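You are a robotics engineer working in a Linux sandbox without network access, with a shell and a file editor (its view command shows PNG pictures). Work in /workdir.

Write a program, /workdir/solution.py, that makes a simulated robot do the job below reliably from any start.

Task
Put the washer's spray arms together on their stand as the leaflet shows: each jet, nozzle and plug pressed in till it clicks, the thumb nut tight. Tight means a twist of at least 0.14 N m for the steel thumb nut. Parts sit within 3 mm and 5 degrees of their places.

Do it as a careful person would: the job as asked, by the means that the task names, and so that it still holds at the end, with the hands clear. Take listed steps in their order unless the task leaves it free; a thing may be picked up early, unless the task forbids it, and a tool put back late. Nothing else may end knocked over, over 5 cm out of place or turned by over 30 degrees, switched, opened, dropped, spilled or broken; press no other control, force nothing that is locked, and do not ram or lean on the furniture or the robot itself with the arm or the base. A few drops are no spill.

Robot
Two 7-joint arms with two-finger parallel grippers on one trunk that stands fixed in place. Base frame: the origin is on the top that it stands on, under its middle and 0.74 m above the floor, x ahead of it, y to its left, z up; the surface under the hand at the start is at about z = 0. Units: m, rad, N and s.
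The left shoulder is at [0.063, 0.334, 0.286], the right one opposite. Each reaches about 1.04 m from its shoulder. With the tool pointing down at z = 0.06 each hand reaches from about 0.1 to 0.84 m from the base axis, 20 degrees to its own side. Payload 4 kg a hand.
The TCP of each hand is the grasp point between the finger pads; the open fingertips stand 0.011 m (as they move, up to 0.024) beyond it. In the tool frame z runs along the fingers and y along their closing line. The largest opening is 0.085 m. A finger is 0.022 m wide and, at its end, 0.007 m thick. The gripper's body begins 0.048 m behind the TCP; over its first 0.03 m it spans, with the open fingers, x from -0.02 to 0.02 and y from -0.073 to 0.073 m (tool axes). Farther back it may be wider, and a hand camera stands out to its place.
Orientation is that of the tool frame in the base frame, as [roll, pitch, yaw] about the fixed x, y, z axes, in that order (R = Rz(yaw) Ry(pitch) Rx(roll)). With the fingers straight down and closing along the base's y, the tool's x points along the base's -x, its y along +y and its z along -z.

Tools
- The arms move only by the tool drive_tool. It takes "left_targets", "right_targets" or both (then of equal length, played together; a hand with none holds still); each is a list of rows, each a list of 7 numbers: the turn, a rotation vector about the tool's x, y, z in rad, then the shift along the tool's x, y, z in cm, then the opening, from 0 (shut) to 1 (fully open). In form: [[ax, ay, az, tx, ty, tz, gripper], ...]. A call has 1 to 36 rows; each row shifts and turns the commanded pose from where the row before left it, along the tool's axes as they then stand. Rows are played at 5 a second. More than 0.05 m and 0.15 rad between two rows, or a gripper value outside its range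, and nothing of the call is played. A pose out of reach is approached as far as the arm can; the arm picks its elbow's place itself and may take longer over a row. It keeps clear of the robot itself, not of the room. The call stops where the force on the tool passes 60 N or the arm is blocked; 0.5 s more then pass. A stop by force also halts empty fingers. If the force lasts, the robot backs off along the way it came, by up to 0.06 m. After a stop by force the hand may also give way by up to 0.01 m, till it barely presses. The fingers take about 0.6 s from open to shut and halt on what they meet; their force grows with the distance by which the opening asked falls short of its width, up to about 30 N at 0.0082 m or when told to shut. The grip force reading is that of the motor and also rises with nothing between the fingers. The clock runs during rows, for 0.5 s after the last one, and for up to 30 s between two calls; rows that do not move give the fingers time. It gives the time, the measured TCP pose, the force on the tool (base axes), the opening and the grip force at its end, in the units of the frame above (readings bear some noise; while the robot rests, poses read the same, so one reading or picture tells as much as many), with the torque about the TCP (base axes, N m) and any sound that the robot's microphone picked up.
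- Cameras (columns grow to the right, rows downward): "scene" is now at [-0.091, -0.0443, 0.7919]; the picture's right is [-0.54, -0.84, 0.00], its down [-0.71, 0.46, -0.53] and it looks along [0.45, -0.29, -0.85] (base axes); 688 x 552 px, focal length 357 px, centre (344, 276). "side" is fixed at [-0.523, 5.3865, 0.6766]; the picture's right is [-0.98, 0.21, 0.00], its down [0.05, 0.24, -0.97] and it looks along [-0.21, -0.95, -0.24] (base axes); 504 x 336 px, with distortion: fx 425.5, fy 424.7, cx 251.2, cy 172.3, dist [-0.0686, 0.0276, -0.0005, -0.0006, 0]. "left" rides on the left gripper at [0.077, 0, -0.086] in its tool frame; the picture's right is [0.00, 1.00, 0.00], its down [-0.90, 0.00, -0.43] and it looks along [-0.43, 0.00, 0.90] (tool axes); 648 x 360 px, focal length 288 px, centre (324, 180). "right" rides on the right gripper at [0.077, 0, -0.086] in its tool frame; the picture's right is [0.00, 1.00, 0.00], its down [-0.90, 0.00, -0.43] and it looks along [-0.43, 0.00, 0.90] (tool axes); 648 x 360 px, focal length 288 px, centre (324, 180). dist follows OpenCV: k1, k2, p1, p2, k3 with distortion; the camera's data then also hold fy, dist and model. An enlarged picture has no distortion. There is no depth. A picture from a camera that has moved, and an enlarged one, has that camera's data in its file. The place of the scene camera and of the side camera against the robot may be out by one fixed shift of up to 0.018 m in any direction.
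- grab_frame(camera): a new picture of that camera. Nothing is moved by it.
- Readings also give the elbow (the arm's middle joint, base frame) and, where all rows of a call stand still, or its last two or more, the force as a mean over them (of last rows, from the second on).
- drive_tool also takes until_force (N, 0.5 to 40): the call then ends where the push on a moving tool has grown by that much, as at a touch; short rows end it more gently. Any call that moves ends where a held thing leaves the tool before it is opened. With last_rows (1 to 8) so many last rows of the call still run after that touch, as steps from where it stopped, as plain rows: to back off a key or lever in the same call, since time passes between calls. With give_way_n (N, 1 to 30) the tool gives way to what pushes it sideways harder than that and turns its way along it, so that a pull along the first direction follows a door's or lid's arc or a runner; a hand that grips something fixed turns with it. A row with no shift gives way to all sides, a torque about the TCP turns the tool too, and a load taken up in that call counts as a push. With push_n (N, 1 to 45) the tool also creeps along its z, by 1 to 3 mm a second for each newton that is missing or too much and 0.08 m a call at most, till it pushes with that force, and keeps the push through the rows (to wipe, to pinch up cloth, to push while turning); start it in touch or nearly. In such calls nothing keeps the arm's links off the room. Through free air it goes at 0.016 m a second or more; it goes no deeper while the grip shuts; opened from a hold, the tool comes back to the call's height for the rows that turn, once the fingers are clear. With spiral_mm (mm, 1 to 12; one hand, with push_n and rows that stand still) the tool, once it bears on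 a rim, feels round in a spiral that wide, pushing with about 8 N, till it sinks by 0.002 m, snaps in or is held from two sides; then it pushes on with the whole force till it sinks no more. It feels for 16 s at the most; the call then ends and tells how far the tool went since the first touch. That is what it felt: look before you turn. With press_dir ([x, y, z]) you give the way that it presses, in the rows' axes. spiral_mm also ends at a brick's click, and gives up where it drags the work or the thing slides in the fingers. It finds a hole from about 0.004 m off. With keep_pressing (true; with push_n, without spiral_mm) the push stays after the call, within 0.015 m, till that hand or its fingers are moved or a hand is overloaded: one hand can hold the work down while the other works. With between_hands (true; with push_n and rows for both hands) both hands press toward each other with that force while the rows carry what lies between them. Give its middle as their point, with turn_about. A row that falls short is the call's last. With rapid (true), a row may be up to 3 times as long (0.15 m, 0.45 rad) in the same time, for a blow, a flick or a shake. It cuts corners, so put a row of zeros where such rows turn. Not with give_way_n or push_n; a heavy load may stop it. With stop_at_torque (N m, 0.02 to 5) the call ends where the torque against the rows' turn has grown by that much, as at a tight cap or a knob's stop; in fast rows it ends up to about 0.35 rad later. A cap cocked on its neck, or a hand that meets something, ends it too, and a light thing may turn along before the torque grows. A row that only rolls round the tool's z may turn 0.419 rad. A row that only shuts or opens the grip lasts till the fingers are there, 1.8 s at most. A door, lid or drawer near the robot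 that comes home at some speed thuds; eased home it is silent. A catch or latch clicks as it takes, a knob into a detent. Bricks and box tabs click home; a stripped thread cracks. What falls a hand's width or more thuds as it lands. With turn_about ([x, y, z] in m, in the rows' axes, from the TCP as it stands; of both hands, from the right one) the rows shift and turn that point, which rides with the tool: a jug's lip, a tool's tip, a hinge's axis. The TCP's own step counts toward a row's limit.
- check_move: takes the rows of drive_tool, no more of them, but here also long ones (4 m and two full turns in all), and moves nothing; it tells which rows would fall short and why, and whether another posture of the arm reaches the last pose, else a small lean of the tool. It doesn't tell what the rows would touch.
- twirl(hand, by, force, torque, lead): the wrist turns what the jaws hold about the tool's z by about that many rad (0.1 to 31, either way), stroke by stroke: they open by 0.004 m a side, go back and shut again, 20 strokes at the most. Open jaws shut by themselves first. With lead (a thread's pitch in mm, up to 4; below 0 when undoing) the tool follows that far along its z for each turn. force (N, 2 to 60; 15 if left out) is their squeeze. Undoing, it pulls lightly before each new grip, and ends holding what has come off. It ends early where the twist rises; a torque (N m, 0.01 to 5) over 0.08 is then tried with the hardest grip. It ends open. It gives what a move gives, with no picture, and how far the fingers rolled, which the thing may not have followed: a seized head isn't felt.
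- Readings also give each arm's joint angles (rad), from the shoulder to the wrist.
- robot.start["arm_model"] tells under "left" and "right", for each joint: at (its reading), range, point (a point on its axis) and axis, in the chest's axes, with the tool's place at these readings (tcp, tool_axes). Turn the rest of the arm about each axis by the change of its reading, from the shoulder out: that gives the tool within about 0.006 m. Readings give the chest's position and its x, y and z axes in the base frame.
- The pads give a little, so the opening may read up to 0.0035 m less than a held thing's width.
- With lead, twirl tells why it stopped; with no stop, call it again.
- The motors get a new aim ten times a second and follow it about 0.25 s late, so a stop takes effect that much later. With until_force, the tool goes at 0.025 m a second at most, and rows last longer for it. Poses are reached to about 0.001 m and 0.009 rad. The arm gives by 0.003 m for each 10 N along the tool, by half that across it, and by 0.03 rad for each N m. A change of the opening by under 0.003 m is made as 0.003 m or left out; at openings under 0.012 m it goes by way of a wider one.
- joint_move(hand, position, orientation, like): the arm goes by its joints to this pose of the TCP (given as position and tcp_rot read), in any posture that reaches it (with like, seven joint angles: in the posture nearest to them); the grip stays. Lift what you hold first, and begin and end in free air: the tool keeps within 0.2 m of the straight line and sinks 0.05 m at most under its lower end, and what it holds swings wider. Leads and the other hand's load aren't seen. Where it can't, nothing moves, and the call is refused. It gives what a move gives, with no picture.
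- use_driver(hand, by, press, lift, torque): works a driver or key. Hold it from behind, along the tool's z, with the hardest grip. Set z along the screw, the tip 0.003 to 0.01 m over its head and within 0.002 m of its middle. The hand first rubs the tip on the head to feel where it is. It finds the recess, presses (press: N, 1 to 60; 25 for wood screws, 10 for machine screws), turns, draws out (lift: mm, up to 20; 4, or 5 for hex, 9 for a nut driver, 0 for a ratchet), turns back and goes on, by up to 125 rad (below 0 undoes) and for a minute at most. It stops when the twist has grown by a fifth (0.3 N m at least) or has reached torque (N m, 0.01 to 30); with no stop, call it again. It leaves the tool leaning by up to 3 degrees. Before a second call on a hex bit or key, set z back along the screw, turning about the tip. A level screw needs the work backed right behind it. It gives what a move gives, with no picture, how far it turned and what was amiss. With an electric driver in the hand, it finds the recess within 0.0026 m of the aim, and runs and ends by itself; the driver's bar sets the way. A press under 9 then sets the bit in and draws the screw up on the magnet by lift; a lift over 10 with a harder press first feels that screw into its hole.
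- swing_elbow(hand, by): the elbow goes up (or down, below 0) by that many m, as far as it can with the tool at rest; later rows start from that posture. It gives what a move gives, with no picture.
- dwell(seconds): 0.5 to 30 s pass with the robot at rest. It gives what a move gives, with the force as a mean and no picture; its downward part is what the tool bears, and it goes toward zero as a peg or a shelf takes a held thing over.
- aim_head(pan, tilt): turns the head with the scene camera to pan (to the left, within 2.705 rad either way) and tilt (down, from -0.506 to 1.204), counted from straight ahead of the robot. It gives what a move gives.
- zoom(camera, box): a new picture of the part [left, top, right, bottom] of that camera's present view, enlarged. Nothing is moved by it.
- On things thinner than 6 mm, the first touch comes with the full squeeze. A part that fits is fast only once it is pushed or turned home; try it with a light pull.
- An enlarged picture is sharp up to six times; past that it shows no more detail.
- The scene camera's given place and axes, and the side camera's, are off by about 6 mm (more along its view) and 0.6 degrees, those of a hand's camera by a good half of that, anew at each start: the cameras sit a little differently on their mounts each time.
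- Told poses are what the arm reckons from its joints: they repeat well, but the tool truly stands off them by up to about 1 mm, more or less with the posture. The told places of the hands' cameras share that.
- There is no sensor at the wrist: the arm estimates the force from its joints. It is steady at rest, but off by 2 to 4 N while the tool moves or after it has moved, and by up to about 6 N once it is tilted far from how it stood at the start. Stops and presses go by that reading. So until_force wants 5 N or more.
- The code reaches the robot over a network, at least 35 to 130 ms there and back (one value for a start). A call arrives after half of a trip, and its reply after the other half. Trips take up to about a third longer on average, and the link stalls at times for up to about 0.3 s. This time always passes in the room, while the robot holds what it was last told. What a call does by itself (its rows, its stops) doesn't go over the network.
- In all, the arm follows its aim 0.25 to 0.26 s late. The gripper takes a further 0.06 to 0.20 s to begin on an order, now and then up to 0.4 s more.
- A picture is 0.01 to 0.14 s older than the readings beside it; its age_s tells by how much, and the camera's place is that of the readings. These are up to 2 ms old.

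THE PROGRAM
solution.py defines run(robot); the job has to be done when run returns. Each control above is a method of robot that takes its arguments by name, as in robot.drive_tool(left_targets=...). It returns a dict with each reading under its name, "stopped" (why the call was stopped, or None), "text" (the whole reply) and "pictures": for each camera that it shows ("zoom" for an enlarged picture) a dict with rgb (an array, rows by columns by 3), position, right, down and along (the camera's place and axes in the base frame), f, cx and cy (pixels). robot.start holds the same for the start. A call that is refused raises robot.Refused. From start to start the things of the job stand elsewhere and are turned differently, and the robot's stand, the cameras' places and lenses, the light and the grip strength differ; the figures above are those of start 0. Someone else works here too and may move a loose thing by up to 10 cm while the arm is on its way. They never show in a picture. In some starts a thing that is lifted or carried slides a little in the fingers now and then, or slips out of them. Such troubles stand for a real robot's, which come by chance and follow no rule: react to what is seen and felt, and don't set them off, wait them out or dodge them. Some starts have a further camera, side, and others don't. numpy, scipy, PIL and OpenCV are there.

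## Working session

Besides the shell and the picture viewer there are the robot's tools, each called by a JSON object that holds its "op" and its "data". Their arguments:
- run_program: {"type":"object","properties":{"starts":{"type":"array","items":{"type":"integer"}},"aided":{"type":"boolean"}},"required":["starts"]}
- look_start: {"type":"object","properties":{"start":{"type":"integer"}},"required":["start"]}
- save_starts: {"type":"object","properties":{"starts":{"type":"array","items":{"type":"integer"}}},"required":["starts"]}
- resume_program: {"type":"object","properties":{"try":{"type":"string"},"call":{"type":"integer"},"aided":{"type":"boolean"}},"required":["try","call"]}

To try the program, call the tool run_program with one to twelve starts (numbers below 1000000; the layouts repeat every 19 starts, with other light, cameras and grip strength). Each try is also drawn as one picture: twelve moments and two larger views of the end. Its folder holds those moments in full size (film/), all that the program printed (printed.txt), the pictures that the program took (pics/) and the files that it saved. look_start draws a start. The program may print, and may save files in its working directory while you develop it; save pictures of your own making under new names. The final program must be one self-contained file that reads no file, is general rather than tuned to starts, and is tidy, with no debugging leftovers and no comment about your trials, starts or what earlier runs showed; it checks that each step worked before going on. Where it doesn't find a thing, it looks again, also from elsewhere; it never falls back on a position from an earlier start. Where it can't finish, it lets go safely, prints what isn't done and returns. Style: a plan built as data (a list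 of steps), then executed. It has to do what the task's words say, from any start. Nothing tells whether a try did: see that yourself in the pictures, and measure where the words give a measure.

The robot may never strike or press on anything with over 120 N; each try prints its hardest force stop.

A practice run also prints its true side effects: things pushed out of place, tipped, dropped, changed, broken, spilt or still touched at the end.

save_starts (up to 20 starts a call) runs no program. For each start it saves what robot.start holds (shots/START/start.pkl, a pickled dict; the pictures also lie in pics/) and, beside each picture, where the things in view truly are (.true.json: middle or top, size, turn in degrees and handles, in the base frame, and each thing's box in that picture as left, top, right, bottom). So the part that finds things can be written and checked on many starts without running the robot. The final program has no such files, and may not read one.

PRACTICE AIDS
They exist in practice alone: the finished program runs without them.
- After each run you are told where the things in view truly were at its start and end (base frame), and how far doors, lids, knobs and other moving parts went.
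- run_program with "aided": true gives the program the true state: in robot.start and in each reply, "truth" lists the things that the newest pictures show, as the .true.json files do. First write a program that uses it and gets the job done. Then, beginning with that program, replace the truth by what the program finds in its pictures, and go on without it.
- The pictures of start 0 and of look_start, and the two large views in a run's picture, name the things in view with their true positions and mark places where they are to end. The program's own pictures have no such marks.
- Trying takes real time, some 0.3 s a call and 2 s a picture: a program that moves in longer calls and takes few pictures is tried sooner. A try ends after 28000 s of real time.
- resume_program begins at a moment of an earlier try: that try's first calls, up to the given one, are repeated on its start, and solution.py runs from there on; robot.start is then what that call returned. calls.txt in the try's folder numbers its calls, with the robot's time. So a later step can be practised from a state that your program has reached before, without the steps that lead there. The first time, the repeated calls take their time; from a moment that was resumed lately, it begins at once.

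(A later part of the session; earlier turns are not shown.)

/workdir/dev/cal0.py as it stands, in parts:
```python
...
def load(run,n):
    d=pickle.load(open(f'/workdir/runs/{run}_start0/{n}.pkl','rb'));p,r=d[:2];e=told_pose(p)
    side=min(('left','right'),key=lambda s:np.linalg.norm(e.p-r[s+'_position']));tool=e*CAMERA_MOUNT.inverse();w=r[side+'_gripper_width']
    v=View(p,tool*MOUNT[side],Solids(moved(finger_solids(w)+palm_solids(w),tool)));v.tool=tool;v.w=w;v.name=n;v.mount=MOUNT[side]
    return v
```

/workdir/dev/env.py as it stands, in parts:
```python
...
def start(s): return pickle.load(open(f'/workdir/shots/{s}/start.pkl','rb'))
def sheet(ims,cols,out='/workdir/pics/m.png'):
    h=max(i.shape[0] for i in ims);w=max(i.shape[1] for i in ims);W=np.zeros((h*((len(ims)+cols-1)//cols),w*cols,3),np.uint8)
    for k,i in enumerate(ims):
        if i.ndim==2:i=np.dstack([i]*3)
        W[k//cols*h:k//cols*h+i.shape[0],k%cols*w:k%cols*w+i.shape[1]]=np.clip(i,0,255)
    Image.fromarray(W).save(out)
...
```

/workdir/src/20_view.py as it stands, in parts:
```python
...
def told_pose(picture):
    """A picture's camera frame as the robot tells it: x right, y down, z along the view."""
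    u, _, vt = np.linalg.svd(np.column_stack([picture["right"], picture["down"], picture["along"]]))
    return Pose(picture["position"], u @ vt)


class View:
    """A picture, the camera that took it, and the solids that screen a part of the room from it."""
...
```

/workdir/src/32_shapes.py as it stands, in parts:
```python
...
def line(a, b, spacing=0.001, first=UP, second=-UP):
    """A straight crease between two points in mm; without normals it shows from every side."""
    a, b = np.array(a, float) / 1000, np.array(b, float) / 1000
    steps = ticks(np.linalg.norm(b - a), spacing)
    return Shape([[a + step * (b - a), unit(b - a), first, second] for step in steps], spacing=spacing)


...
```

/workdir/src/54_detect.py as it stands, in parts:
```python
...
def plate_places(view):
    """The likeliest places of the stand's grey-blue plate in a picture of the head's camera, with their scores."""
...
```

```bash
cd /workdir; cat src/52_bench.py src/54_detect.py src/60_arm.py
```

```text
# ---------------------------------------------------------------- what is known of the bench

WORK_AREA = np.array([(-0.45, -0.62), (0.4, 0.64)])
BOARD_TOP = 0.014


class Bench:
    """The stand, the work place round it (given in the stand's frame), and the parts: loose or fitted."""

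    def __init__(self, stand):
        self.stand, self.leaflet = stand, None
        self.boards, self.loose, self.fitted = [], [], []
        self.chart = Chart(stand.p[:2] + WORK_AREA[0], stand.p[:2] + WORK_AREA[1], 0.003)
        self.looks, self.wood = np.zeros((2, *self.chart.shape))

    def holds(self, points, border=0.0):
        local = self.stand.into(points)[..., :2]
        return np.all((local > WORK_AREA[0] + border) & (local < WORK_AREA[1] - border), axis=-1)

    def furniture(self):
        """The walls, the next work place, the robot's mast, and the leaflet or the room in which it may stand."""
        stand = self.stand
        solids = [block(stand, (0.41, -1.0, 0.0), (0.6, 2.0, 1.5), 0.015),
                  block(stand, (-1.0, -0.8, 0.0), (0.6, -0.635, 1.5), 0.015),
                  block(stand, (0.1, 0.68, 0.0), (0.41, 1.6, 0.27), 0.015),
                  block(stand, (-0.45, 0.68, 0.0), (0.1, 1.6, 0.06), 0.015),
                  drum(Pose(), 0.062, 0.0, 0.1, 0.008),
                  block(Pose(), (-0.12, -0.045, 0.1), (0.045, 0.045, 0.9), 0.015)]
        if self.leaflet is None:
            return solids + [block(stand, (0.12, -0.32, 0.0), (0.41, 0.32, 0.267), 0.005)]
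        return solids + moved(LEAFLET.solids, self.leaflet, 0.008)

    def solids(self, without=()):
        solids = self.furniture() + self.boards + moved(STAND.solids[1:], self.stand, 0.0015)
        solids += moved(STAND.solids[:1], self.stand)
        for things, margin in ((self.loose, 0.0015), (self.fitted, 0.0003)):
            solids += [solid for thing in things if thing not in without for solid in thing.solids(margin)]
        return solids

    def shelves(self):
        """The level faces that a part may lie on, as boxes, the highest first."""
        boxes = moved(STAND.solids[:1], self.stand) + self.boards
        boxes += [thing.solids()[-1] for thing in self.loose + self.fitted if thing.kind.form == "bar"]
        return sorted(boxes, key=lambda shelf: -shelf.pose.p[2] - shelf.half[2])

    def levels_along(self, view, pixel, height):
        """Each level on which a thing may rest that shows at a pixel with a point `height` over its foot,
        with that point."""
        found = []
        for shelf in self.shelves():
            level = shelf.pose.p[2] + shelf.half[2]
            point = view.on_plane(pixel, level + height)
            if level + height < view.eye.p[2] and np.all(np.abs(shelf.pose.into(point)[:2]) < shelf.half[:2]):
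                found.append((level, point))
                if level < 0.03:
                    return found
        return found + [(0.0, view.on_plane(pixel, height))]

    def note_boards(self, view, is_wood, is_clear):
        """Add a view's wooden pixels to the chart, and box in each wooden patch."""
        pixels = view.pixels(self.chart.points(BOARD_TOP))
        for tally, mask in ((self.looks, is_clear), (self.wood, is_clear & is_wood)):
            tally += view.sample(mask.astype(np.float32), pixels, cv2.BORDER_CONSTANT)
        patches = ndimage.binary_opening(ndimage.binary_closing(self.wood > 0.6 * self.looks + 0.1), iterations=2)
        labels, count = ndimage.label(patches)
        self.boards = []
        for label in range(1, count + 1):
            cells = np.argwhere(labels == label)
            if len(cells) * self.chart.cell ** 2 > 0.0015:
                (x, y), sides, angle = cv2.minAreaRect(self.chart.place(cells, 0.0)[:, :2].astype(np.float32))
                half = np.array(sides) / 2 + self.chart.cell / 2
                frame = flat_pose(x, y, math.radians(angle))
                self.boards.append(block(frame, (*-half, 0.0), (*half, BOARD_TOP), 0.001))

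    def note(self, thing):
        """Take in a sighting: of two things at one place, the better seen one stays."""
        reach = 0.1 if thing.kind.form == "bar" else 0.013
        rivals = [known for known in self.loose if (known.kind is thing.kind and thing.kind.form == "bar") or (
            "bar" not in (known.kind.form, thing.kind.form) and np.linalg.norm(known.middle - thing.middle) < reach)]
        if all(thing.merit > rival.merit for rival in rivals):
            same = next((rival for rival in rivals if rival.kind is thing.kind), None)
            self.loose = [known for known in self.loose if known not in rivals or known is same]
            if same is None:
                self.loose.append(thing)
            else:
                same.pose, same.merit = thing.pose, thing.merit

    def of_kind(self, kind):
        return [thing for thing in self.loose if thing.kind is kind]
# ---------------------------------------------------------------- finding things in pictures

HUES = {"red": (-60, -12), "orange": (-16, 17), "yellow": (5, 50), "green": (75, 145), "blue": (160, 215)}
ACCEPTED = 0.42


def plate_places(view):
    """The likeliest places of the stand's grey-blue plate in a picture of the head's camera, with their scores."""
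    chart = Chart((0.1, -0.9), (0.8, 0.9), 0.004)
    pixels = view.pixels(chart.points(PLATE_TOP))
    colours, inside = view.sample(view.log, pixels), view.holds(pixels)
    if not inside.any():
        return []
    bright, warm, _ = shades(colours - np.median(colours[inside], 0))
    plate = np.clip((-warm - 0.06) / 0.1, 0, 1) * (bright < 0.05) * (bright > -1.0) * (warm > -0.6) * inside
    beyond = (np.abs(np.stack(np.indices((91, 91)), -1) - 45) * chart.cell - PLATE_HALF).max(-1)
    within, around = beyond < 0, (beyond > 0.004) & (beyond < 0.03)
    kernel = within / within.sum() - around / around.sum()
    scores = cv2.filter2D(plate.astype(np.float32), -1, kernel.astype(np.float32), borderType=cv2.BORDER_CONSTANT)
    return [(score, chart.place(cell[::-1], 0.0)) for score, cell in peaks(scores, 30, 0.2)[:2]]


def peaks(image, radius, least):
    """The local maxima of an image over `least`, highest first, as (value, (column, row))."""
    is_top = (image >= ndimage.maximum_filter(image, 2 * round(radius) + 1)) & (image > least)
    labels, count = ndimage.label(is_top)
    found = [(float(image[round(v), round(u)]), np.array([u, v]))
             for v, u in ndimage.center_of_mass(is_top, labels, range(1, count + 1))]
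    return sorted(found, key=lambda entry: -entry[0])


class Survey:
    """One view of the bench, read for the parts that lie in it."""

    def __init__(self, view, bench):
        self.view, self.bench = view, bench
        fixed = bench.furniture() + moved(STAND.solids[1:], bench.stand) + view.screen.members
        self.known = fixed + [solid for thing in bench.fitted for solid in thing.solids()]
        ground = view.on_plane(np.stack(np.indices((view.height, view.width))[::-1], -1), 0.0)
        self.in_area = bench.holds(ground)
        self.is_clear = self.in_area & ~ndimage.binary_dilation(view.cover(self.known), iterations=2)
        self.scale = 1 / view.pixel_size(ground[view.height // 2, view.width // 2])
        table = self.is_clear & ~view.cover(bench.shelves())
        white = np.median(view.log[table if table.mean() > 0.05 else np.ones_like(table)], 0)
        self.bright, warm, green = shades(view.log - white)
        self.hue, self.strength = np.degrees(np.arctan2(1.15 * green, warm)), np.hypot(1.15 * green, warm)

    def darkness(self, size):
        """By how much each pixel is darker than what lies round it within `size`."""
        across = 2 * round(size * self.scale / 2) + 1
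        return cv2.morphologyEx(self.bright, cv2.MORPH_BLACKHAT, np.ones((across, across), np.uint8))

    def hue_between(self, low, high):
        return (self.hue - low) % 360 < high - low

    @functools.lru_cache(maxsize=8)
    def mask(self, colour):
        if colour == "black":
            return (self.strength < 0.45) & ((self.darkness(0.06) > 0.55) | (self.bright < -1.2))
        if colour == "wood":
            return (self.strength > 0.2) & (self.strength < 0.8) & self.hue_between(5, 55) & (self.bright > -0.6)
        return (self.strength > 0.45) & self.hue_between(*HUES[colour])

    def blobs(self, colour, size):
        """The pixels round which a colour gathers."""
        share = cv2.GaussianBlur((self.mask(colour) & self.is_clear).astype(np.float32), (0, 0), size * self.scale)
        return [pixel for _, pixel in peaks(share, 1.6 * size * self.scale, 0.3)[:10]]

    def holes(self):
        """The pixels of small dark spots."""
        dark = cv2.GaussianBlur(self.darkness(0.02) * (self.strength < 0.9), (0, 0), 0.002 * self.scale)
        return [pixel for _, pixel in peaks(dark * self.is_clear, 0.008 * self.scale, 0.25)[:60]]

    def colour_match(self, thing):
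        """How well a thing's outline is filled by its colour, and no more than that, from 0 to 1."""
        if thing.kind.colour in ("steel", "grey"):
            body = self.view.cover(thing.solids()) & self.is_clear
            return float(np.mean(self.strength[body] < 0.33)) if body.any() else 0.0
        body, mask = self.view.cover(thing.solids()), self.mask(thing.kind.colour)
        outside = ndimage.distance_transform_edt(~body) / self.scale
        inside, around = body & self.is_clear, (outside > 0.002) & (outside < 0.006) & self.is_clear
        if not inside.any() or not around.any():
            return 0.0
        return min(1.0, mask[inside].mean() / (0.85 if thing.kind.form == "peg" else 0.7)) * (1 - mask[around].mean())

    def judge(self, kind, starts):
        """The thing of this kind that fits best from one of these poses, with its merit."""
        result = best_fit(kind.shape, starts, [self.view], lying_freedom(kind), Solids(self.known), (4, 3, 2))
        thing = Thing(kind, result.pose)
        thing.merit = result.support * self.colour_match(thing) * min(1.0, result.seen / 0.8)
        return thing

    def small_part(self, kind, pixel, height):
        """The best reading of a blob as a washer or peg: upright, on its head or on its side."""
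        tried = []
        for level, point in self.bench.levels_along(self.view, pixel, height):
            postures = [[UP] if kind.form == "washer" else [-UP]]
            if kind.form == "peg" or kind is SLEEVE:
                postures.append([heading(a) for a in np.arange(24 if kind.form == "peg" else 12) * math.pi / 12])
            for axes in postures:
                poses = [resting(kind, point, axis, level) for axis in axes]
                reach = 0.6 * kind.radius
                tried.append(self.judge(kind, scan(kind.shape, poses, [self.view], (reach, reach, 0), 0.0012, count=2)))
        return max(tried, key=lambda thing: thing.merit)

    def bar(self, kind, holes):
        """The bar whose row of holes lies best on the dark spots, or None."""
        spots = np.array([self.view.on_plane(pixel, kind.height) for pixel in holes]).reshape(-1, 3)
        places, found = np.array(kind.holes + [0.0]), []
        for a, b in itertools.combinations(spots, 2):
            gap = np.linalg.norm(b - a)
            for first in places[np.abs(places[None] - places[:, None] - gap).min(1) < 0.003] if gap > 0.025 else ():
                row = a + (places - first)[:, None] * (b - a) / gap
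                misses = np.linalg.norm(row[:, None] - spots, axis=2).min(1)
                if np.sum(misses < 0.004) >= 3:
                    pose = flat_pose(*row[-1, :2], math.atan2(b[1] - a[1], b[0] - a[0]))
                    found.append((np.maximum(1 - misses / 0.008, 0).sum(), pose))
        starts = []
        for _, pose in sorted(found, key=lambda entry: -entry[0]):
            if len(starts) < 4 and all(np.linalg.norm(pose.p - start.p) > 0.01 for start in starts):
                starts.append(pose)
        return max((self.judge(kind, [start]) for start in starts), key=lambda thing: thing.merit, default=None)

    def take_in(self, kinds):
        """Note the boards, and all parts of these kinds."""
        bench = self.bench
        bench.note_boards(self.view, self.mask("wood"), self.is_clear)
        holes = self.holes()
        for kind in kinds:
            if kind.form == "bar":
                found = [self.bar(kind, holes)]
            elif kind is NUT:
                shelves = self.view.cover(bench.boards + [s for t in bench.loose if t.kind.form == "bar" for s in t.solids()])
                found = [self.small_part(kind, pixel, kind.height) for pixel in holes
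                         if not shelves[round(pixel[1]), round(pixel[0])]]
            else:
                found = [self.small_part(kind, pixel, kind.height / 2)
                         for pixel in self.blobs(kind.colour, (0.55 if kind.form == "peg" else 0.75) * kind.radius)]
            for thing in found:
                if thing is not None and thing.merit > ACCEPTED and bench.holds(thing.middle):
                    bench.note(thing)


def lying_freedom(kind):
    """How far the pose of a part that rests on the bench may be off a first guess."""
    return freedom((0.004, 0.004, 0.0008), (0.004, 0.004, {"washer": 0.03, "bar": 0.03, "peg": 0.2}[kind.form]))
# ---------------------------------------------------------------- one arm


class Setback(Exception):
    """A step did not work this time."""


class Arm:
    """One arm with its hand and camera: plans its ways, drives it and keeps its readings."""

    def __init__(self, robot, side, readings, bench):
        self.robot, self.side, self.readings, self.bench = robot, side, readings, bench
        chest = Pose(readings["chest position"], np.transpose(readings["chest axes"]))
        self.chain = Chain(readings["arm_model"][side], chest)
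        self.mount = CAMERA_MOUNT
        self.aim = self.measured()
        self.drift = np.zeros(3)
        self.grip = self.opening = self.width
        self.load = None
        self.other = None
        self.note_camera(readings["pictures"].get(side))

    # readings

    def reading(self, name):
        return self.readings[f"{self.side}_{name}"]

    def measured(self):
        return Pose(self.reading("position"), Rotation.from_euler("xyz", self.reading("tcp_rot")).as_matrix())

    @property
    def pose(self):
        """Where the tool is, in the frame in which the pictures are measured."""
        return self.aim.shifted(self.drift)

    @property
    def joints(self):
        return np.array(self.reading("joint angles"))

    @property
    def width(self):
        return self.reading("gripper_width")

    @property
    def force(self):
        return np.array(self.reading("force"))

    def call(self, control, **arguments):
        reply = getattr(self.robot, control)(**arguments)
        self.readings.update((key, value) for key, value in reply.items() if key != "pictures")
        return reply

    # pictures

    def note_camera(self, picture):
        """The tool's pose as a picture's camera tells it, which is steadier than the tool's own reading."""
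        if picture is None:
            return None
        tool = told_pose(picture) * CAMERA_MOUNT.inverse()
        if np.linalg.norm(tool.p - self.aim.p) < 0.005:
            self.drift = tool.p - self.aim.p
        return tool

    def look(self, box):
        picture = self.call("zoom", camera=self.side, box=[float(edge) for edge in box])["pictures"]["zoom"]
        tool = self.note_camera(picture)
        return View(picture, tool * self.mount)

    # room

    def solids(self):
        tool, points, _ = self.chain.forward(self.joints)
        hand = finger_solids(self.width) + palm_solids(self.width) + wrist_solids()
        links = [rod(a - 0.03 * unit(b - a), b + 0.03 * unit(b - a), radius)
                 for a, b, radius in self.chain.links(points[3], points[5], tool)]
        return [solid._replace(margin=0.015) for solid in moved(hand, self.pose) + links]

    def obstacles(self, without=(), with_other=True):
        """What the hand, and what the arm's links, have to keep off."""
        shared = self.bench.solids(without) + [self.other.foot()] + (self.other.solids() if with_other else [])
        return Solids(shared + [self.foot()]), Solids(shared)

    def foot(self):
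        return drum(Pose((*self.chain.points[0][:2], 0.0)), 0.055, 0.0, self.chain.shoulder[2] + 0.06, 0.008)

    def hand_gap(self, pose, opening, solids, load=None):
        """The least gap between the hand with its load and the solids, or the table under all but the fingers."""
        clusters = hand_balls(round(opening * 1000))
        gap = min(pose.out(points)[:, 2].min() - radius for points, radius in clusters[1:])
        for points, radius in clusters + ([] if load is None else [(load, 0.0)]):
            gap = min(gap, solids.clearance(pose.out(points), radius))
            if gap < 0:
                break
        return gap

    def ease(self, pose, obstacles):
        """How far the joints are from their ends at a pose, in rad; below zero where the arm cannot take it."""
        elbow, wrist, slack = self.chain.elbow_up(pose)
        if slack > 0 and obstacles[1].clearance(*link_balls(self.chain.links(elbow, wrist, pose))) < 0.01:
            return -1.0
        return slack

    def joints_along(self, joints, poses, solids):
        """The joints at the end of a way, or None if the arm cannot follow it with its links in the clear."""
        for pose in poses:
            reached = self.chain.follow(joints, pose)
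            if reached is None:
                return None
            joints, points = reached
            if solids.clearance(*link_balls(self.chain.links(points[3], points[5], pose))) < 0.0:
                return None
        return joints

    def ways(self, start, goal, opening, solids, load):
        """Ways to a goal that keep the hand in the clear: up, across and down; the low and short ones first."""
        def free(poses, gap):
            return all(self.hand_gap(pose, opening, solids, load) >= gap for pose in poses)

        def halved(first, poses):
            return [straight(a, b, 1.0, 0.075)[0] for a, b in zip([first] + poses, poses)]

        near = np.linalg.norm(goal.p - start.p) < 0.05 and np.linalg.norm(turn_of(start.R.T @ goal.R)) < 0.3
        if near and free(straight(start, goal, 0.01), min(0.001, self.hand_gap(start, opening, solids, load))):
            yield straight(start, goal)
        lowest = max(start.p[2], goal.p[2], 0.06)
        heights = [lowest] + [z for z in (0.09, 0.13, 0.18, 0.24, 0.31, 0.38) if z > lowest + 0.015]
        found = []
        for height, long_way, righted, pivot in itertools.product(
                heights, (False, True), (False, True), (None, self.chain.shoulder)):
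            top, over = start.at_height(height), goal.at_height(height)
            across = sweep(top, over, long_way, pivot, righted)
            up = straight(start, top) if height > start.p[2] + 1e-4 else []
            down = straight(over, goal) if height > goal.p[2] + 1e-4 else []
            found.append((len(up + across + down) + 40 * height + (pivot is not None), up, top, across, down))
        for _, up, top, across, down in sorted(found, key=lambda way: way[0]):
            if (free(across[::-1], 0.012) and free(halved(top, across), 0.012)
                    and free(up[:-1] + halved(start, up), 0.0) and free(down + halved(across[-1], down), 0.0)):
                yield up + across + down

    def route(self, goal, then=(), opening=None, without=()):
        """A way to a goal that the arm can follow, with the poses `then` after it; None if there is none."""
        for_hand, for_links = self.obstacles(without)
        opening = max(self.opening, opening or 0.0)
        after = [pose for a, b in zip((goal, *then), then) for pose in straight(a, b)]
        refusals = 0
        for way in itertools.islice(self.ways(self.pose, goal, opening, for_hand, self.load), 24):
            if self.joints_along(self.joints, way + after, for_links) is None:
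                continue
            if self.in_reach(way + after):
                return way
            refusals += 1
            if refusals == 3:
                break
        return None

    def in_reach(self, poses):
        stride = math.ceil(len(poses) / 35)
        rows = self.rows(poses[stride - 1:-1:stride] + poses[-1:])
        return "fall short" not in self.call("check_move", **{f"{self.side}_targets": rows})["text"]

    # motion

    def rows(self, poses):
        rows, last = [], self.pose
        for pose in poses:
            step = last.inverse() * pose
            rows.append([float(x) for x in (*turn_of(step.R), *(100 * step.p), min(1.0, self.grip / WIDEST))])
            last = pose
        return rows

    def drive(self, poses, **options):
        """Play poses as rows. The reply of the last call; its "stopped" tells of a touch or a blocked way."""
        for first in range(0, len(poses), 36):
            some = poses[first:first + 36]
            reply = self.call("drive_tool", **{f"{self.side}_targets": self.rows(some)}, **options)
            self.aim = some[-1].shifted(-self.drift)
            if "out of reach" in reply["text"]:
                reply["stopped"] = "out of reach"
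            if reply["stopped"] or "push_n" in options:
                self.resume()
                break
        return reply

    def resume(self):
        """Take up the tool's pose after a call that ended somewhere else than its rows."""
        measured = self.measured()
        turned = np.linalg.norm(turn_of(self.aim.R.T @ measured.R)) > 0.012
        self.aim = Pose(measured.p, measured.R if turned else self.aim.R)

    def move(self, poses):
        reply = self.drive(poses)
        if reply["stopped"]:
            raise Setback(f"the {self.side} arm was stopped: {reply['stopped']}")

    def slide(self, goal, step=0.045):
        self.move(straight(self.pose, goal, step))

        self.grip = opening
        self.move([self.pose])
        self.opening = max(self.width, opening)

    def raise_elbow(self):
        if self.chain.swivel(self.joints) > 0.09:
            self.call("swing_elbow", hand=self.side, by=0.3)

    def travel(self, goal, then=(), opening=None, without=()):
        """Go to a goal by a safe way, the fingers going to `opening` meanwhile. False if there is no such way."""
        way = self.route(goal, then, opening, without)
        if way is None:
            return False
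        if opening is not None:
            self.grip = self.opening = opening
        self.move(way)
        return True
```

```bash
cd /workdir; cat dev/env.py dev/build.sh dev/physbase.py dev/survey_exp.py dev/cal0.py; cat dev/phys3.py; ls runs; ls runs/008_start0 runs/008_start0/pics | head -60
```

```text
import glob,pickle,json,time,sys
from PIL import Image
for _f in sorted(glob.glob('/workdir/src/*.py')): exec(compile(open(_f).read(),_f,'exec'))
np.set_printoptions(precision=3,suppress=True,linewidth=170)
def start(s): return pickle.load(open(f'/workdir/shots/{s}/start.pkl','rb'))
def sheet(ims,cols,out='/workdir/pics/m.png'):
    h=max(i.shape[0] for i in ims);w=max(i.shape[1] for i in ims);W=np.zeros((h*((len(ims)+cols-1)//cols),w*cols,3),np.uint8)
    for k,i in enumerate(ims):
        if i.ndim==2:i=np.dstack([i]*3)
        W[k//cols*h:k//cols*h+i.shape[0],k%cols*w:k%cols*w+i.shape[1]]=np.clip(i,0,255)
    Image.fromarray(W).save(out)
def overlay(view,items,gain=1.5,up=1,crop=None):
    im=cv2.resize(np.clip(view.rgb*gain,0,255).astype(np.uint8),None,fx=up,fy=up,interpolation=cv2.INTER_CUBIC);allp=[]
    for it in items:
        shape,pose=it[:2];_,px,n,w,_=visible_edges(shape,pose,view,it[2] if len(it)>2 else None);allp.append(px)
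        for (u,v),ww in zip((px+.5)*up-.5,w): im[int(round(v)),int(round(u))]=(255,0,255) if ww>.6 else (0,255,255)
    if crop:
        px=np.vstack(allp)*up;c=(px.min(0)+px.max(0))/2;x0=int(np.clip(c[0]-crop[0]/2,0,im.shape[1]-crop[0]));y0=int(np.clip(c[1]-crop[1]/2,0,im.shape[0]-crop[1]));im=im[y0:y0+crop[1],x0:x0+crop[0]]
    return im
def residuals(shape,pose,view,screen=None,reach=3):
    pts,px,n,w,_=visible_edges(shape,pose,view,screen)
    if len(pts)<1: return pts,px,n,w,np.zeros(0),np.zeros(0)
    pl,st=edge_candidates(view,px,n,reach);m=st*np.exp(-.5*(pl/(.6*reach))**2);b=m.argmax(1);e=np.arange(len(b))
    return pts,px,n,w,pl[e,b],m[e,b]
def bundle(build,x0,sig,iters=(6,4,3,3,2,2),verbose=True,fsc=.5):
    """build(x)->[(shape,pose,view,screen)]; x: dict; sig: dict of prior sigmas. Point identity via nearest 3D match."""
    from scipy.spatial import cKDTree
    names=list(sig);x=dict(x0)
    for reach in iters:
        base=build(x);R=[residuals(*b,reach=reach) for b in base];J=[]
        for k in names:
            h=sig[k]*0.01;x2=dict(x);x2[k]+=h;col=[]
            for b,r in zip(build(x2),R):
                if len(r[0])==0: continue
                p2=b[1].out(b[0].edges(b[1].into(b[2].eye.p))[0]);d,i=cKDTree(p2).query(r[0]);dv=((b[2].pixels(p2[i])-r[1])*r[2]).sum(1)/0.01
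                dv[d>0.0003]=0;col.append(dv)
            J.append(np.concatenate(col))
        J=np.array(J).T;res=np.concatenate([r[4] for r in R]);w0=np.concatenate([r[3]*r[5] for r in R]);st=np.array([(x[k]-x0[k])/sig[k] for k in names]);d=np.zeros(len(names))
        for _ in range(5):
            w=w0/(1+((res-J@d)/max(fsc,reach*.25))**2)/.5**2*.3;H=J.T@(J*w[:,None])+np.eye(len(names));d=np.linalg.solve(H,J.T@(w*res)-st)
        for k,dd in zip(names,d): x[k]+=dd*sig[k]
    sd=np.sqrt(np.diag(np.linalg.inv(H)))
    if verbose: print(' '.join('%s=%.2f(%.2f)'%(k,x[k],s*sig[k]) for k,s in zip(names,sd) if k[0]!='_'),'| rms %.2f sup %.2f'%(np.sqrt(np.average((res-J@d)**2,weights=w)),w0.sum()/np.concatenate([r[3] for r in R]).sum()))
    return x
def P6(x,k): return Pose(np.array([x[k+c] for c in 'xyz'])/1000,turn(np.radians([x[k+c] for c in 'abc'])))
def add6(x,sig,k,sp,sr):
    for c in 'xyz': x[k+c]=0.;sig[k+c]=sp
    for c in 'abc': x[k+c]=0.;sig[k+c]=sr
#!/bin/bash
cd /workdir; python3 - "$@" <<'P'
import glob,sys
parts=[open(f).read().strip('\n') for f in sorted(glob.glob('src/*.py'))+sys.argv[1:]]
open('solution.py','w').write(parts[0]+'\n\n'+'\n\n\n'.join(parts[1:])+'\n')
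P
python3 -c "import ast;ast.parse(open('/workdir/solution.py').read())"
import pickle,time
from PIL import Image
np.set_printoptions(precision=1, suppress=True, linewidth=160)
class Bench0:
    extra=[]
    def solids(s,without=()):
        S=s.stand
        o=[block(S,(.41,-1,0),(.6,2,1.5)),block(S,(-1,-.8,0),(1,-.63,1.5)),block(S,(.17,-.28,0),(.42,.28,.27)),
          block(S,(-.2,.66,0),(.42,1.5,.28)),block(Pose(),(-.16,-.055,0),(.06,.055,.9))]
        for k in(1,-1): o+=[block(S,(-.025,k*.099,0),(.025,k*.111,.045),.002),block(S,(k*.077,-.019,0),(k*.089,.019,.093),.002)]
        o+=[drum(S,.007,0,.118,.001)]
        return o+s.extra
def setup(robot):
    global rd,b,A,S,L,Rr
    rd=dict(robot.start);rd.setdefault('pictures',{})
    if 'arm_model' not in rd:
        st=pickle.load(open('/workdir/shots/0/start.pkl','rb'))
        for k in('arm_model','chest position','chest axes'): rd.setdefault(k,st[k])
    b=Bench0();A={h:Arm(robot,h,rd,b) for h in('left','right')};A['left'].other=A['right'];A['right'].other=A['left']
    b.stand=S=flat_pose(.3745,-.4493);L=A['left'];Rr=A['right']
def rep(tag,a,r=None):
    ex=[] if r is None else [l for l in r['text'].split('\n') if not any(l.startswith(k) for k in('clock','left','right','chest','head'))]
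    print(tag,rd['clock'],a.measured().p*1000,'F',a.force,'w %.1f'%(a.width*1000),a.reading('finger_force'),ex)
def pic(a,name,box=[162,120,486,300],who=None):
    r=a.call('zoom',camera=a.side,box=box);p=r['pictures']['zoom'];a.note_camera(p);Image.fromarray(p['rgb']).save(name+'.png')
    pickle.dump((p,{k:v for k,v in rd.items() if k!='pictures'},r.get('truth')),open(name+'.pkl','wb'))
    if who: print('   ',name,[(t['name'][:9],np.array(t['centre'])*1000,t['yaw'],t['tilt']) for t in r['truth'] if who in t['name'] and np.linalg.norm(t['centre']-a.pose.p)<.09])
def corner_at(X,R,w,side=-1): return Pose(np.array(X)-R@[side*.011,0,fingertip(w)],R)
def goto(a,cands,up=.04,opening=None):
    for T in cands:
        if a.ease(T,a.obstacles())>0.1 and a.hand_gap(T,opening or a.opening,a.obstacles()[0])>0 and a.travel(T.raised(up),then=[T],opening=opening): return T
    raise Exception('no way')
def away(a,X): d=np.array(X)[:2]-a.chain.shoulder[:2];return math.atan2(d[1],d[0])
_call=Arm.call
def _c(s,control,**k):
    r=_call(s,control,**k)
    ex=[l for l in r['text'].split('\n') if not any(l.startswith(k) for k in('clock','left_','right_','chest','head','right joints','left joints'))]
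    if control not in('zoom','check_move') and ex: print('  >>',r['clock'],control,ex,[ (k,r[k]) for k in r if 'sound' in k])
    return r
Arm.call=_c
import pickle,time
from PIL import Image
class Bench0:
    def solids(s,without=()):
        S=s.stand
        return [block(S,(.41,-1,0),(.6,2,1.5)),block(S,(-1,-.8,0),(1,-.63,1.5)),block(S,(.12,-.32,0),(.42,.32,.27)),block(S,(-.11,-.14,0),(.11,.14,.12)),
          block(S,(-.2,.66,0),(.42,1.5,.28)),block(Pose(),(-.16,-.055,0),(.06,.055,.9))]
def run(robot):
    rd=dict(robot.start);b=Bench0();A={h:Arm(robot,h,rd,b) for h in('left','right')};A['left'].other=A['right'];A['right'].other=A['left']
    p=rd['pictures']['scene'];v=View(p,told_pose(p));ch=Chart((.1,-.8),(.7,.5),.004)
    L=v.sample(v.log,v.pixels(ch.points(.006)));L-=np.median(L.reshape(-1,3),0);br,w,g=shades(L)
    plate=np.clip((-w-0.06)/0.1,0,1)*(br<0.05)*(br>-1.0)*(w>-0.6)
    k=np.abs(np.stack(np.indices((91,91)),-1)*.004-.18);d=np.maximum(k[...,0]-.105,k[...,1]-.135)
    K=(d<0)/np.sum(d<0)-((d>0.004)&(d<.03))/np.sum((d>0.004)&(d<.03))
    S=cv2.filter2D(plate.astype(np.float32),-1,K.astype(np.float32),borderType=cv2.BORDER_CONSTANT)
    b.stand=S=flat_pose(*ch.place(np.unravel_index(S.argmax(),S.shape),0)[:2])
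    data=[];n=[0]
    def shot(a,box,tag):
        r=a.call('zoom',camera=a.side,box=box);p=r['pictures']['zoom'];a.note_camera(p)
        data.append(dict(tag=tag,side=a.side,pic=p,width=a.width,aim=(a.aim.p,a.aim.R),tcp=a.reading('position'),q=a.joints,truth=r.get('truth')))
    def view(a,X,yaws,height=.36,lean=.27,opening=None):
        for yaw in yaws:
            R=tool_axes(yaw,lean);eye=Pose((0,0,0),R)*CAMERA_MOUNT;ray=eye.R@[0,-70/288,1];T=Pose(np.array(X)-eye.p+ray*(height+eye.p[2])/ray[2],R)
            t=time.time()
            if a.ease(T,a.obstacles())>0.05 and a.travel(T,opening=opening):
                print('view',a.side,np.round(X,2),round(yaw,2),'clk',rd['clock'],'real %.1f'%(time.time()-t),a.joints,round(a.chain.swivel(a.joints),3));return True
            print('  no',a.side,np.round(X,2),round(yaw,2),'%.1f'%(time.time()-t))
        return False
    def park(a):
        y=np.clip(a.chain.shoulder[1]*1.3,S.p[1]-.48,1);print('park',a.side,a.travel(Pose((.36,y,.40),tool_axes(yaw_and_lean(a.pose)[0]))))
    for a in A.values(): shot(a,[130,190,518,360],'open')
    park(A['left'])
    for side,Y in(('right',-.22),('left',.27)):
        a=A[side]
        if side=='left': park(A['right'])
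        for X in(.17,-.04,-.25):
            if view(a,S.out((X,Y,0)),(math.pi,0,math.pi/2,-math.pi/2) if X>0 else (0,math.pi,math.pi/2,-math.pi/2),opening=.04 if X<0 else None):
                shot(a,[0,0,396,220],'scan');shot(a,[252,0,648,220],'scan')
                if -.1<X<0: shot(a,[216,185,432,305],'half')
        a.set_grip(0);shot(a,[243,185,405,275],'shut')
    data.append(dict(tag='meta',stand=S.p,start={k:v for k,v in robot.start.items()}))
    pickle.dump(data,open('data.pkl','wb'))
exec(open('/workdir/dev/env.py').read())
def mk(v): return Pose(np.array(v[:3])/1000,turn(np.radians(v[3:]))).inverse()*CAMERA_MOUNT
MOUNT={'left':mk([5.08,-1.77,-2.64,.08,-.03,-.09]),'right':mk([-.70,.05,-1.29,-.15,-.11,-.16])}
def load(run,n):
    d=pickle.load(open(f'/workdir/runs/{run}_start0/{n}.pkl','rb'));p,r=d[:2];e=told_pose(p)
    side=min(('left','right'),key=lambda s:np.linalg.norm(e.p-r[s+'_position']));tool=e*CAMERA_MOUNT.inverse();w=r[side+'_gripper_width']
    v=View(p,tool*MOUNT[side],Solids(moved(finger_solids(w)+palm_solids(w),tool)));v.tool=tool;v.w=w;v.name=n;v.mount=MOUNT[side]
    return v
def run(robot):
    setup(robot);a=Rr
    a.aim=Pose(a.aim.p,tool_axes(math.pi/2,.87-math.pi/2));a.grip=0;a.opening=.017
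    pic(a,'k1',[243,170,405,260]);T=a.pose
    for dz in(2,4,6,8,10,11,12,13,14,15,16,17,18):
        r=a.drive([T.raised(-dz/1000)]);rep('dz %d'%dz,a)
        if a.force[2]>22: break
    pic(a,'k2',[243,170,405,260],who='blue')
    a.resume();a.slide(a.pose.raised(-.001));rep('relax',a);pic(a,'k2',[243,170,405,260],who='blue');a.set_grip(.025);pic(a,'k3',[243,170,405,260],who='blue');a.slide(T.raised(.02))
    pic(a,'k3',[243,170,405,260],who='blue')
002_start0
003_start0
004_start0
005_start0
006_start0
007_start0
008_start0
008_start9
009_start0
010_start0
011_start0
012_start0
013_start0
014_start0
015_start0
016_start0
017_start0
runs/008_start0:
calls.txt
data.pkl
film
film.png
pics
printed.txt
solution.py

runs/008_start0/pics:
000_left.json
000_left.png
000_right.json
000_right.png
000_scene.json
000_scene.png
000_side.json
000_side.png
001_zoom.json
001_zoom.png
002_zoom.json
002_zoom.png
006_zoom.json
006_zoom.png
007_zoom.json
007_zoom.png
010_zoom.json
010_zoom.png
011_zoom.json
011_zoom.png
012_zoom.json
012_zoom.png
016_zoom.json
016_zoom.png
017_zoom.json
017_zoom.png
019_zoom.json
019_zoom.png
025_zoom.json
025_zoom.png
026_zoom.json
026_zoom.png
027_zoom.json
027_zoom.png
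031_zoom.json
031_zoom.png
032_zoom.json
032_zoom.png
034_zoom.json
034_zoom.png
```

View /workdir/start0/pics/000_scene.png

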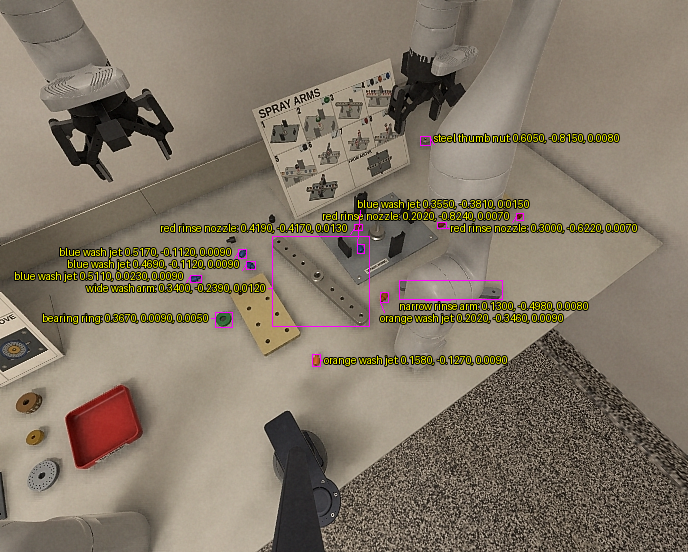

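```bash
cd /workdir; ls shots/0 shots/0/pics; python3 - <<'E'
import json,glob
for f in glob.glob('shots/0/pics/*.true.json')[:1]:
    print(f); print(json.dumps(json.load(open(f)))[:1500])
E
cat runs/008_start0/printed.txt | head -60
```

```text
shots/0:
pics
start.pkl

shots/0/pics:
000_left.json
000_left.png
000_left.true.json
000_right.json
000_right.png
000_right.true.json
000_scene.json
000_scene.png
000_scene.true.json
000_side.json
000_side.png
000_side.true.json
shots/0/pics/000_side.true.json
{"time_s": 0.0, "things": [{"name": "bearing ring", "centre": [0.367, 0.009, 0.005], "size": [0.036, 0.036, 0.01], "yaw": -168.0, "tilt": 0, "foot_top_z": [0.0, 0.01]}, {"name": "wide wash arm", "centre": [0.34, -0.239, 0.012], "size": [0.34, 0.036, 0.024], "yaw": 12.0, "tilt": 0, "foot_top_z": [0.0, 0.024], "box": [73, 120, 101, 123]}, {"name": "spacer sleeve", "centre": [0.504, -0.488, 0.011], "size": [0.026, 0.026, 0.022], "yaw": 62.0, "tilt": 0, "foot_top_z": [0.0, 0.022]}, {"name": "narrow rinse arm", "centre": [0.13, -0.498, 0.008], "size": [0.024, 0.25, 0.016], "yaw": 141.0, "tilt": 0, "foot_top_z": [0.0, 0.016]}, {"name": "brass bush", "centre": [0.397, -0.88, 0.004], "size": [0.028, 0.028, 0.008], "yaw": -20.0, "tilt": 0, "foot_top_z": [0.0, 0.008]}, {"name": "steel thumb nut", "centre": [0.605, -0.815, 0.008], "size": [0.03, 0.03, 0.015], "yaw": 159.0, "tilt": 0, "foot_top_z": [0.0, 0.015]}, {"name": "red rinse nozzle", "centre": [0.3, -0.622, 0.007], "size": [0.014, 0.014, 0.023], "yaw": -102.0, "tilt": 90, "foot_top_z": [0.0, 0.014]}, {"name": "red rinse nozzle", "centre": [0.419, -0.417, 0.013], "size": [0.014, 0.014, 0.023], "yaw": 101.0, "tilt": 90, "foot_top_z": [0.006, 0.02]}, {"name": "red rinse nozzle", "centre": [0.364, -0.627, 0.007], "size": [0.014,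 0.014, 0.023], "yaw": -66.0, "tilt": 90, "foot_top_z": [0.0, 0.014]}, {"name": "red rinse nozzle", "centre": [0.202, -0.824, 0.007], "size": [0.014, 0.014, 0.023], "yaw": 100.0, "tilt": 90, "foot_top_z": [0.0
park left False
  no right [ 0.56 -0.68  0.  ] 3.14 0.0
view right [ 0.56 -0.68  0.  ] 0 clk 6.5 real 3.7 [-0.773  0.428  0.068  1.171 -0.234  1.367  0.86 ] 0.004
view right [ 0.35 -0.68  0.  ] 0 clk 9.9 real 2.0 [-1.087  0.155  0.166  1.552 -0.288  1.361  1.299] 0.005
view right [ 0.14 -0.68  0.  ] 0 clk 12.4 real 1.3 [-1.442  0.124  0.421  1.599 -0.311  1.517  1.89 ] 0.013
park right True
  no left [ 0.56 -0.19  0.  ] 3.14 0.0
  no left [ 0.56 -0.19  0.  ] 0 0.3
  no left [ 0.56 -0.19  0.  ] 1.57 0.0
  no left [ 0.56 -0.19  0.  ] -1.57 0.2
  no left [ 0.35 -0.19  0.  ] 0 0.3
  no left [ 0.35 -0.19  0.  ] 3.14 0.0
  no left [ 0.35 -0.19  0.  ] 1.57 0.0
view left [ 0.35 -0.19  0.  ] -1.57 clk 23.0 real 2.9 [ 0.93   0.365  0.061  1.272 -0.197  1.3    0.73 ] 0.004
  no left [ 0.14 -0.19  0.  ] 0 0.0
view left [ 0.14 -0.19  0.  ] 3.14 clk 26.9 real 2.5 [ 1.021  0.712 -0.314  0.719 -0.054  1.813  1.861] 0.034
```

```bash
cd /workdir; cat > dev/layouts.py <<'E'
exec(open('/workdir/dev/env.py').read())
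COL={'bearing':(0,160,0),'wide':(120,120,120),'spacer':(0,0,0),'narrow':(170,170,200),'brass':(200,170,0),'steel':(0,190,190),'red':(255,0,0),'orange':(255,140,0),'blue':(0,0,255),'black':(90,0,90)}
ims=[]
for s in range(19):
    st=start(s);T={}
    for f in glob.glob(f'/workdir/shots/{s}/pics/*.true.json'):
        for t in json.load(open(f))['things']: T[(t['name'],tuple(t['centre']))]=t
    p=st['pictures']['scene'];v=View(p,told_pose(p));pp=plate_places(v)
    im=np.full((290,400,3),255,np.uint8);sc=230
    def px(x,y): return (int(150-y*sc),int(250-x*sc))
    cv2.circle(im,px(0,0),12,(0,0,0),1)
    for y in(.334,-.334): cv2.circle(im,px(.063,y),12,(0,0,0),-1)
    S=pp[0][1];cv2.rectangle(im,px(S[0]-.104,S[1]-.134),px(S[0]+.104,S[1]+.134),(100,100,255),1)
    for t in T.values():
        k=t['name'].split()[0];c=t['centre']
        if k not in COL:
            cv2.putText(im,t['name'][:5],px(*c[:2]),0,.35,(0,0,0));continue
        if k in('wide','narrow'):
            a=math.radians(t['yaw']+(90 if k=='narrow' else 0));L=.17 if k=='wide' else .125
            cv2.line(im,px(c[0]-L*math.cos(a),c[1]-L*math.sin(a)),px(c[0]+L*math.cos(a),c[1]+L*math.sin(a)),COL[k],7 if k=='wide' else 5)
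        else: cv2.circle(im,px(*c[:2]),3,COL[k],-1 if t['tilt'] in(0,90) else 1)
    cv2.putText(im,'%d n=%d (%.2f,%.2f)'%(s,len(T),S[0],S[1]),(2,12),0,.45,(0,0,0));cv2.rectangle(im,(0,0),(399,289),(0,0,0),1);ims.append(im)
sheet(ims,5)
E
python3 dev/layouts.py
```

```text
(no output)
```

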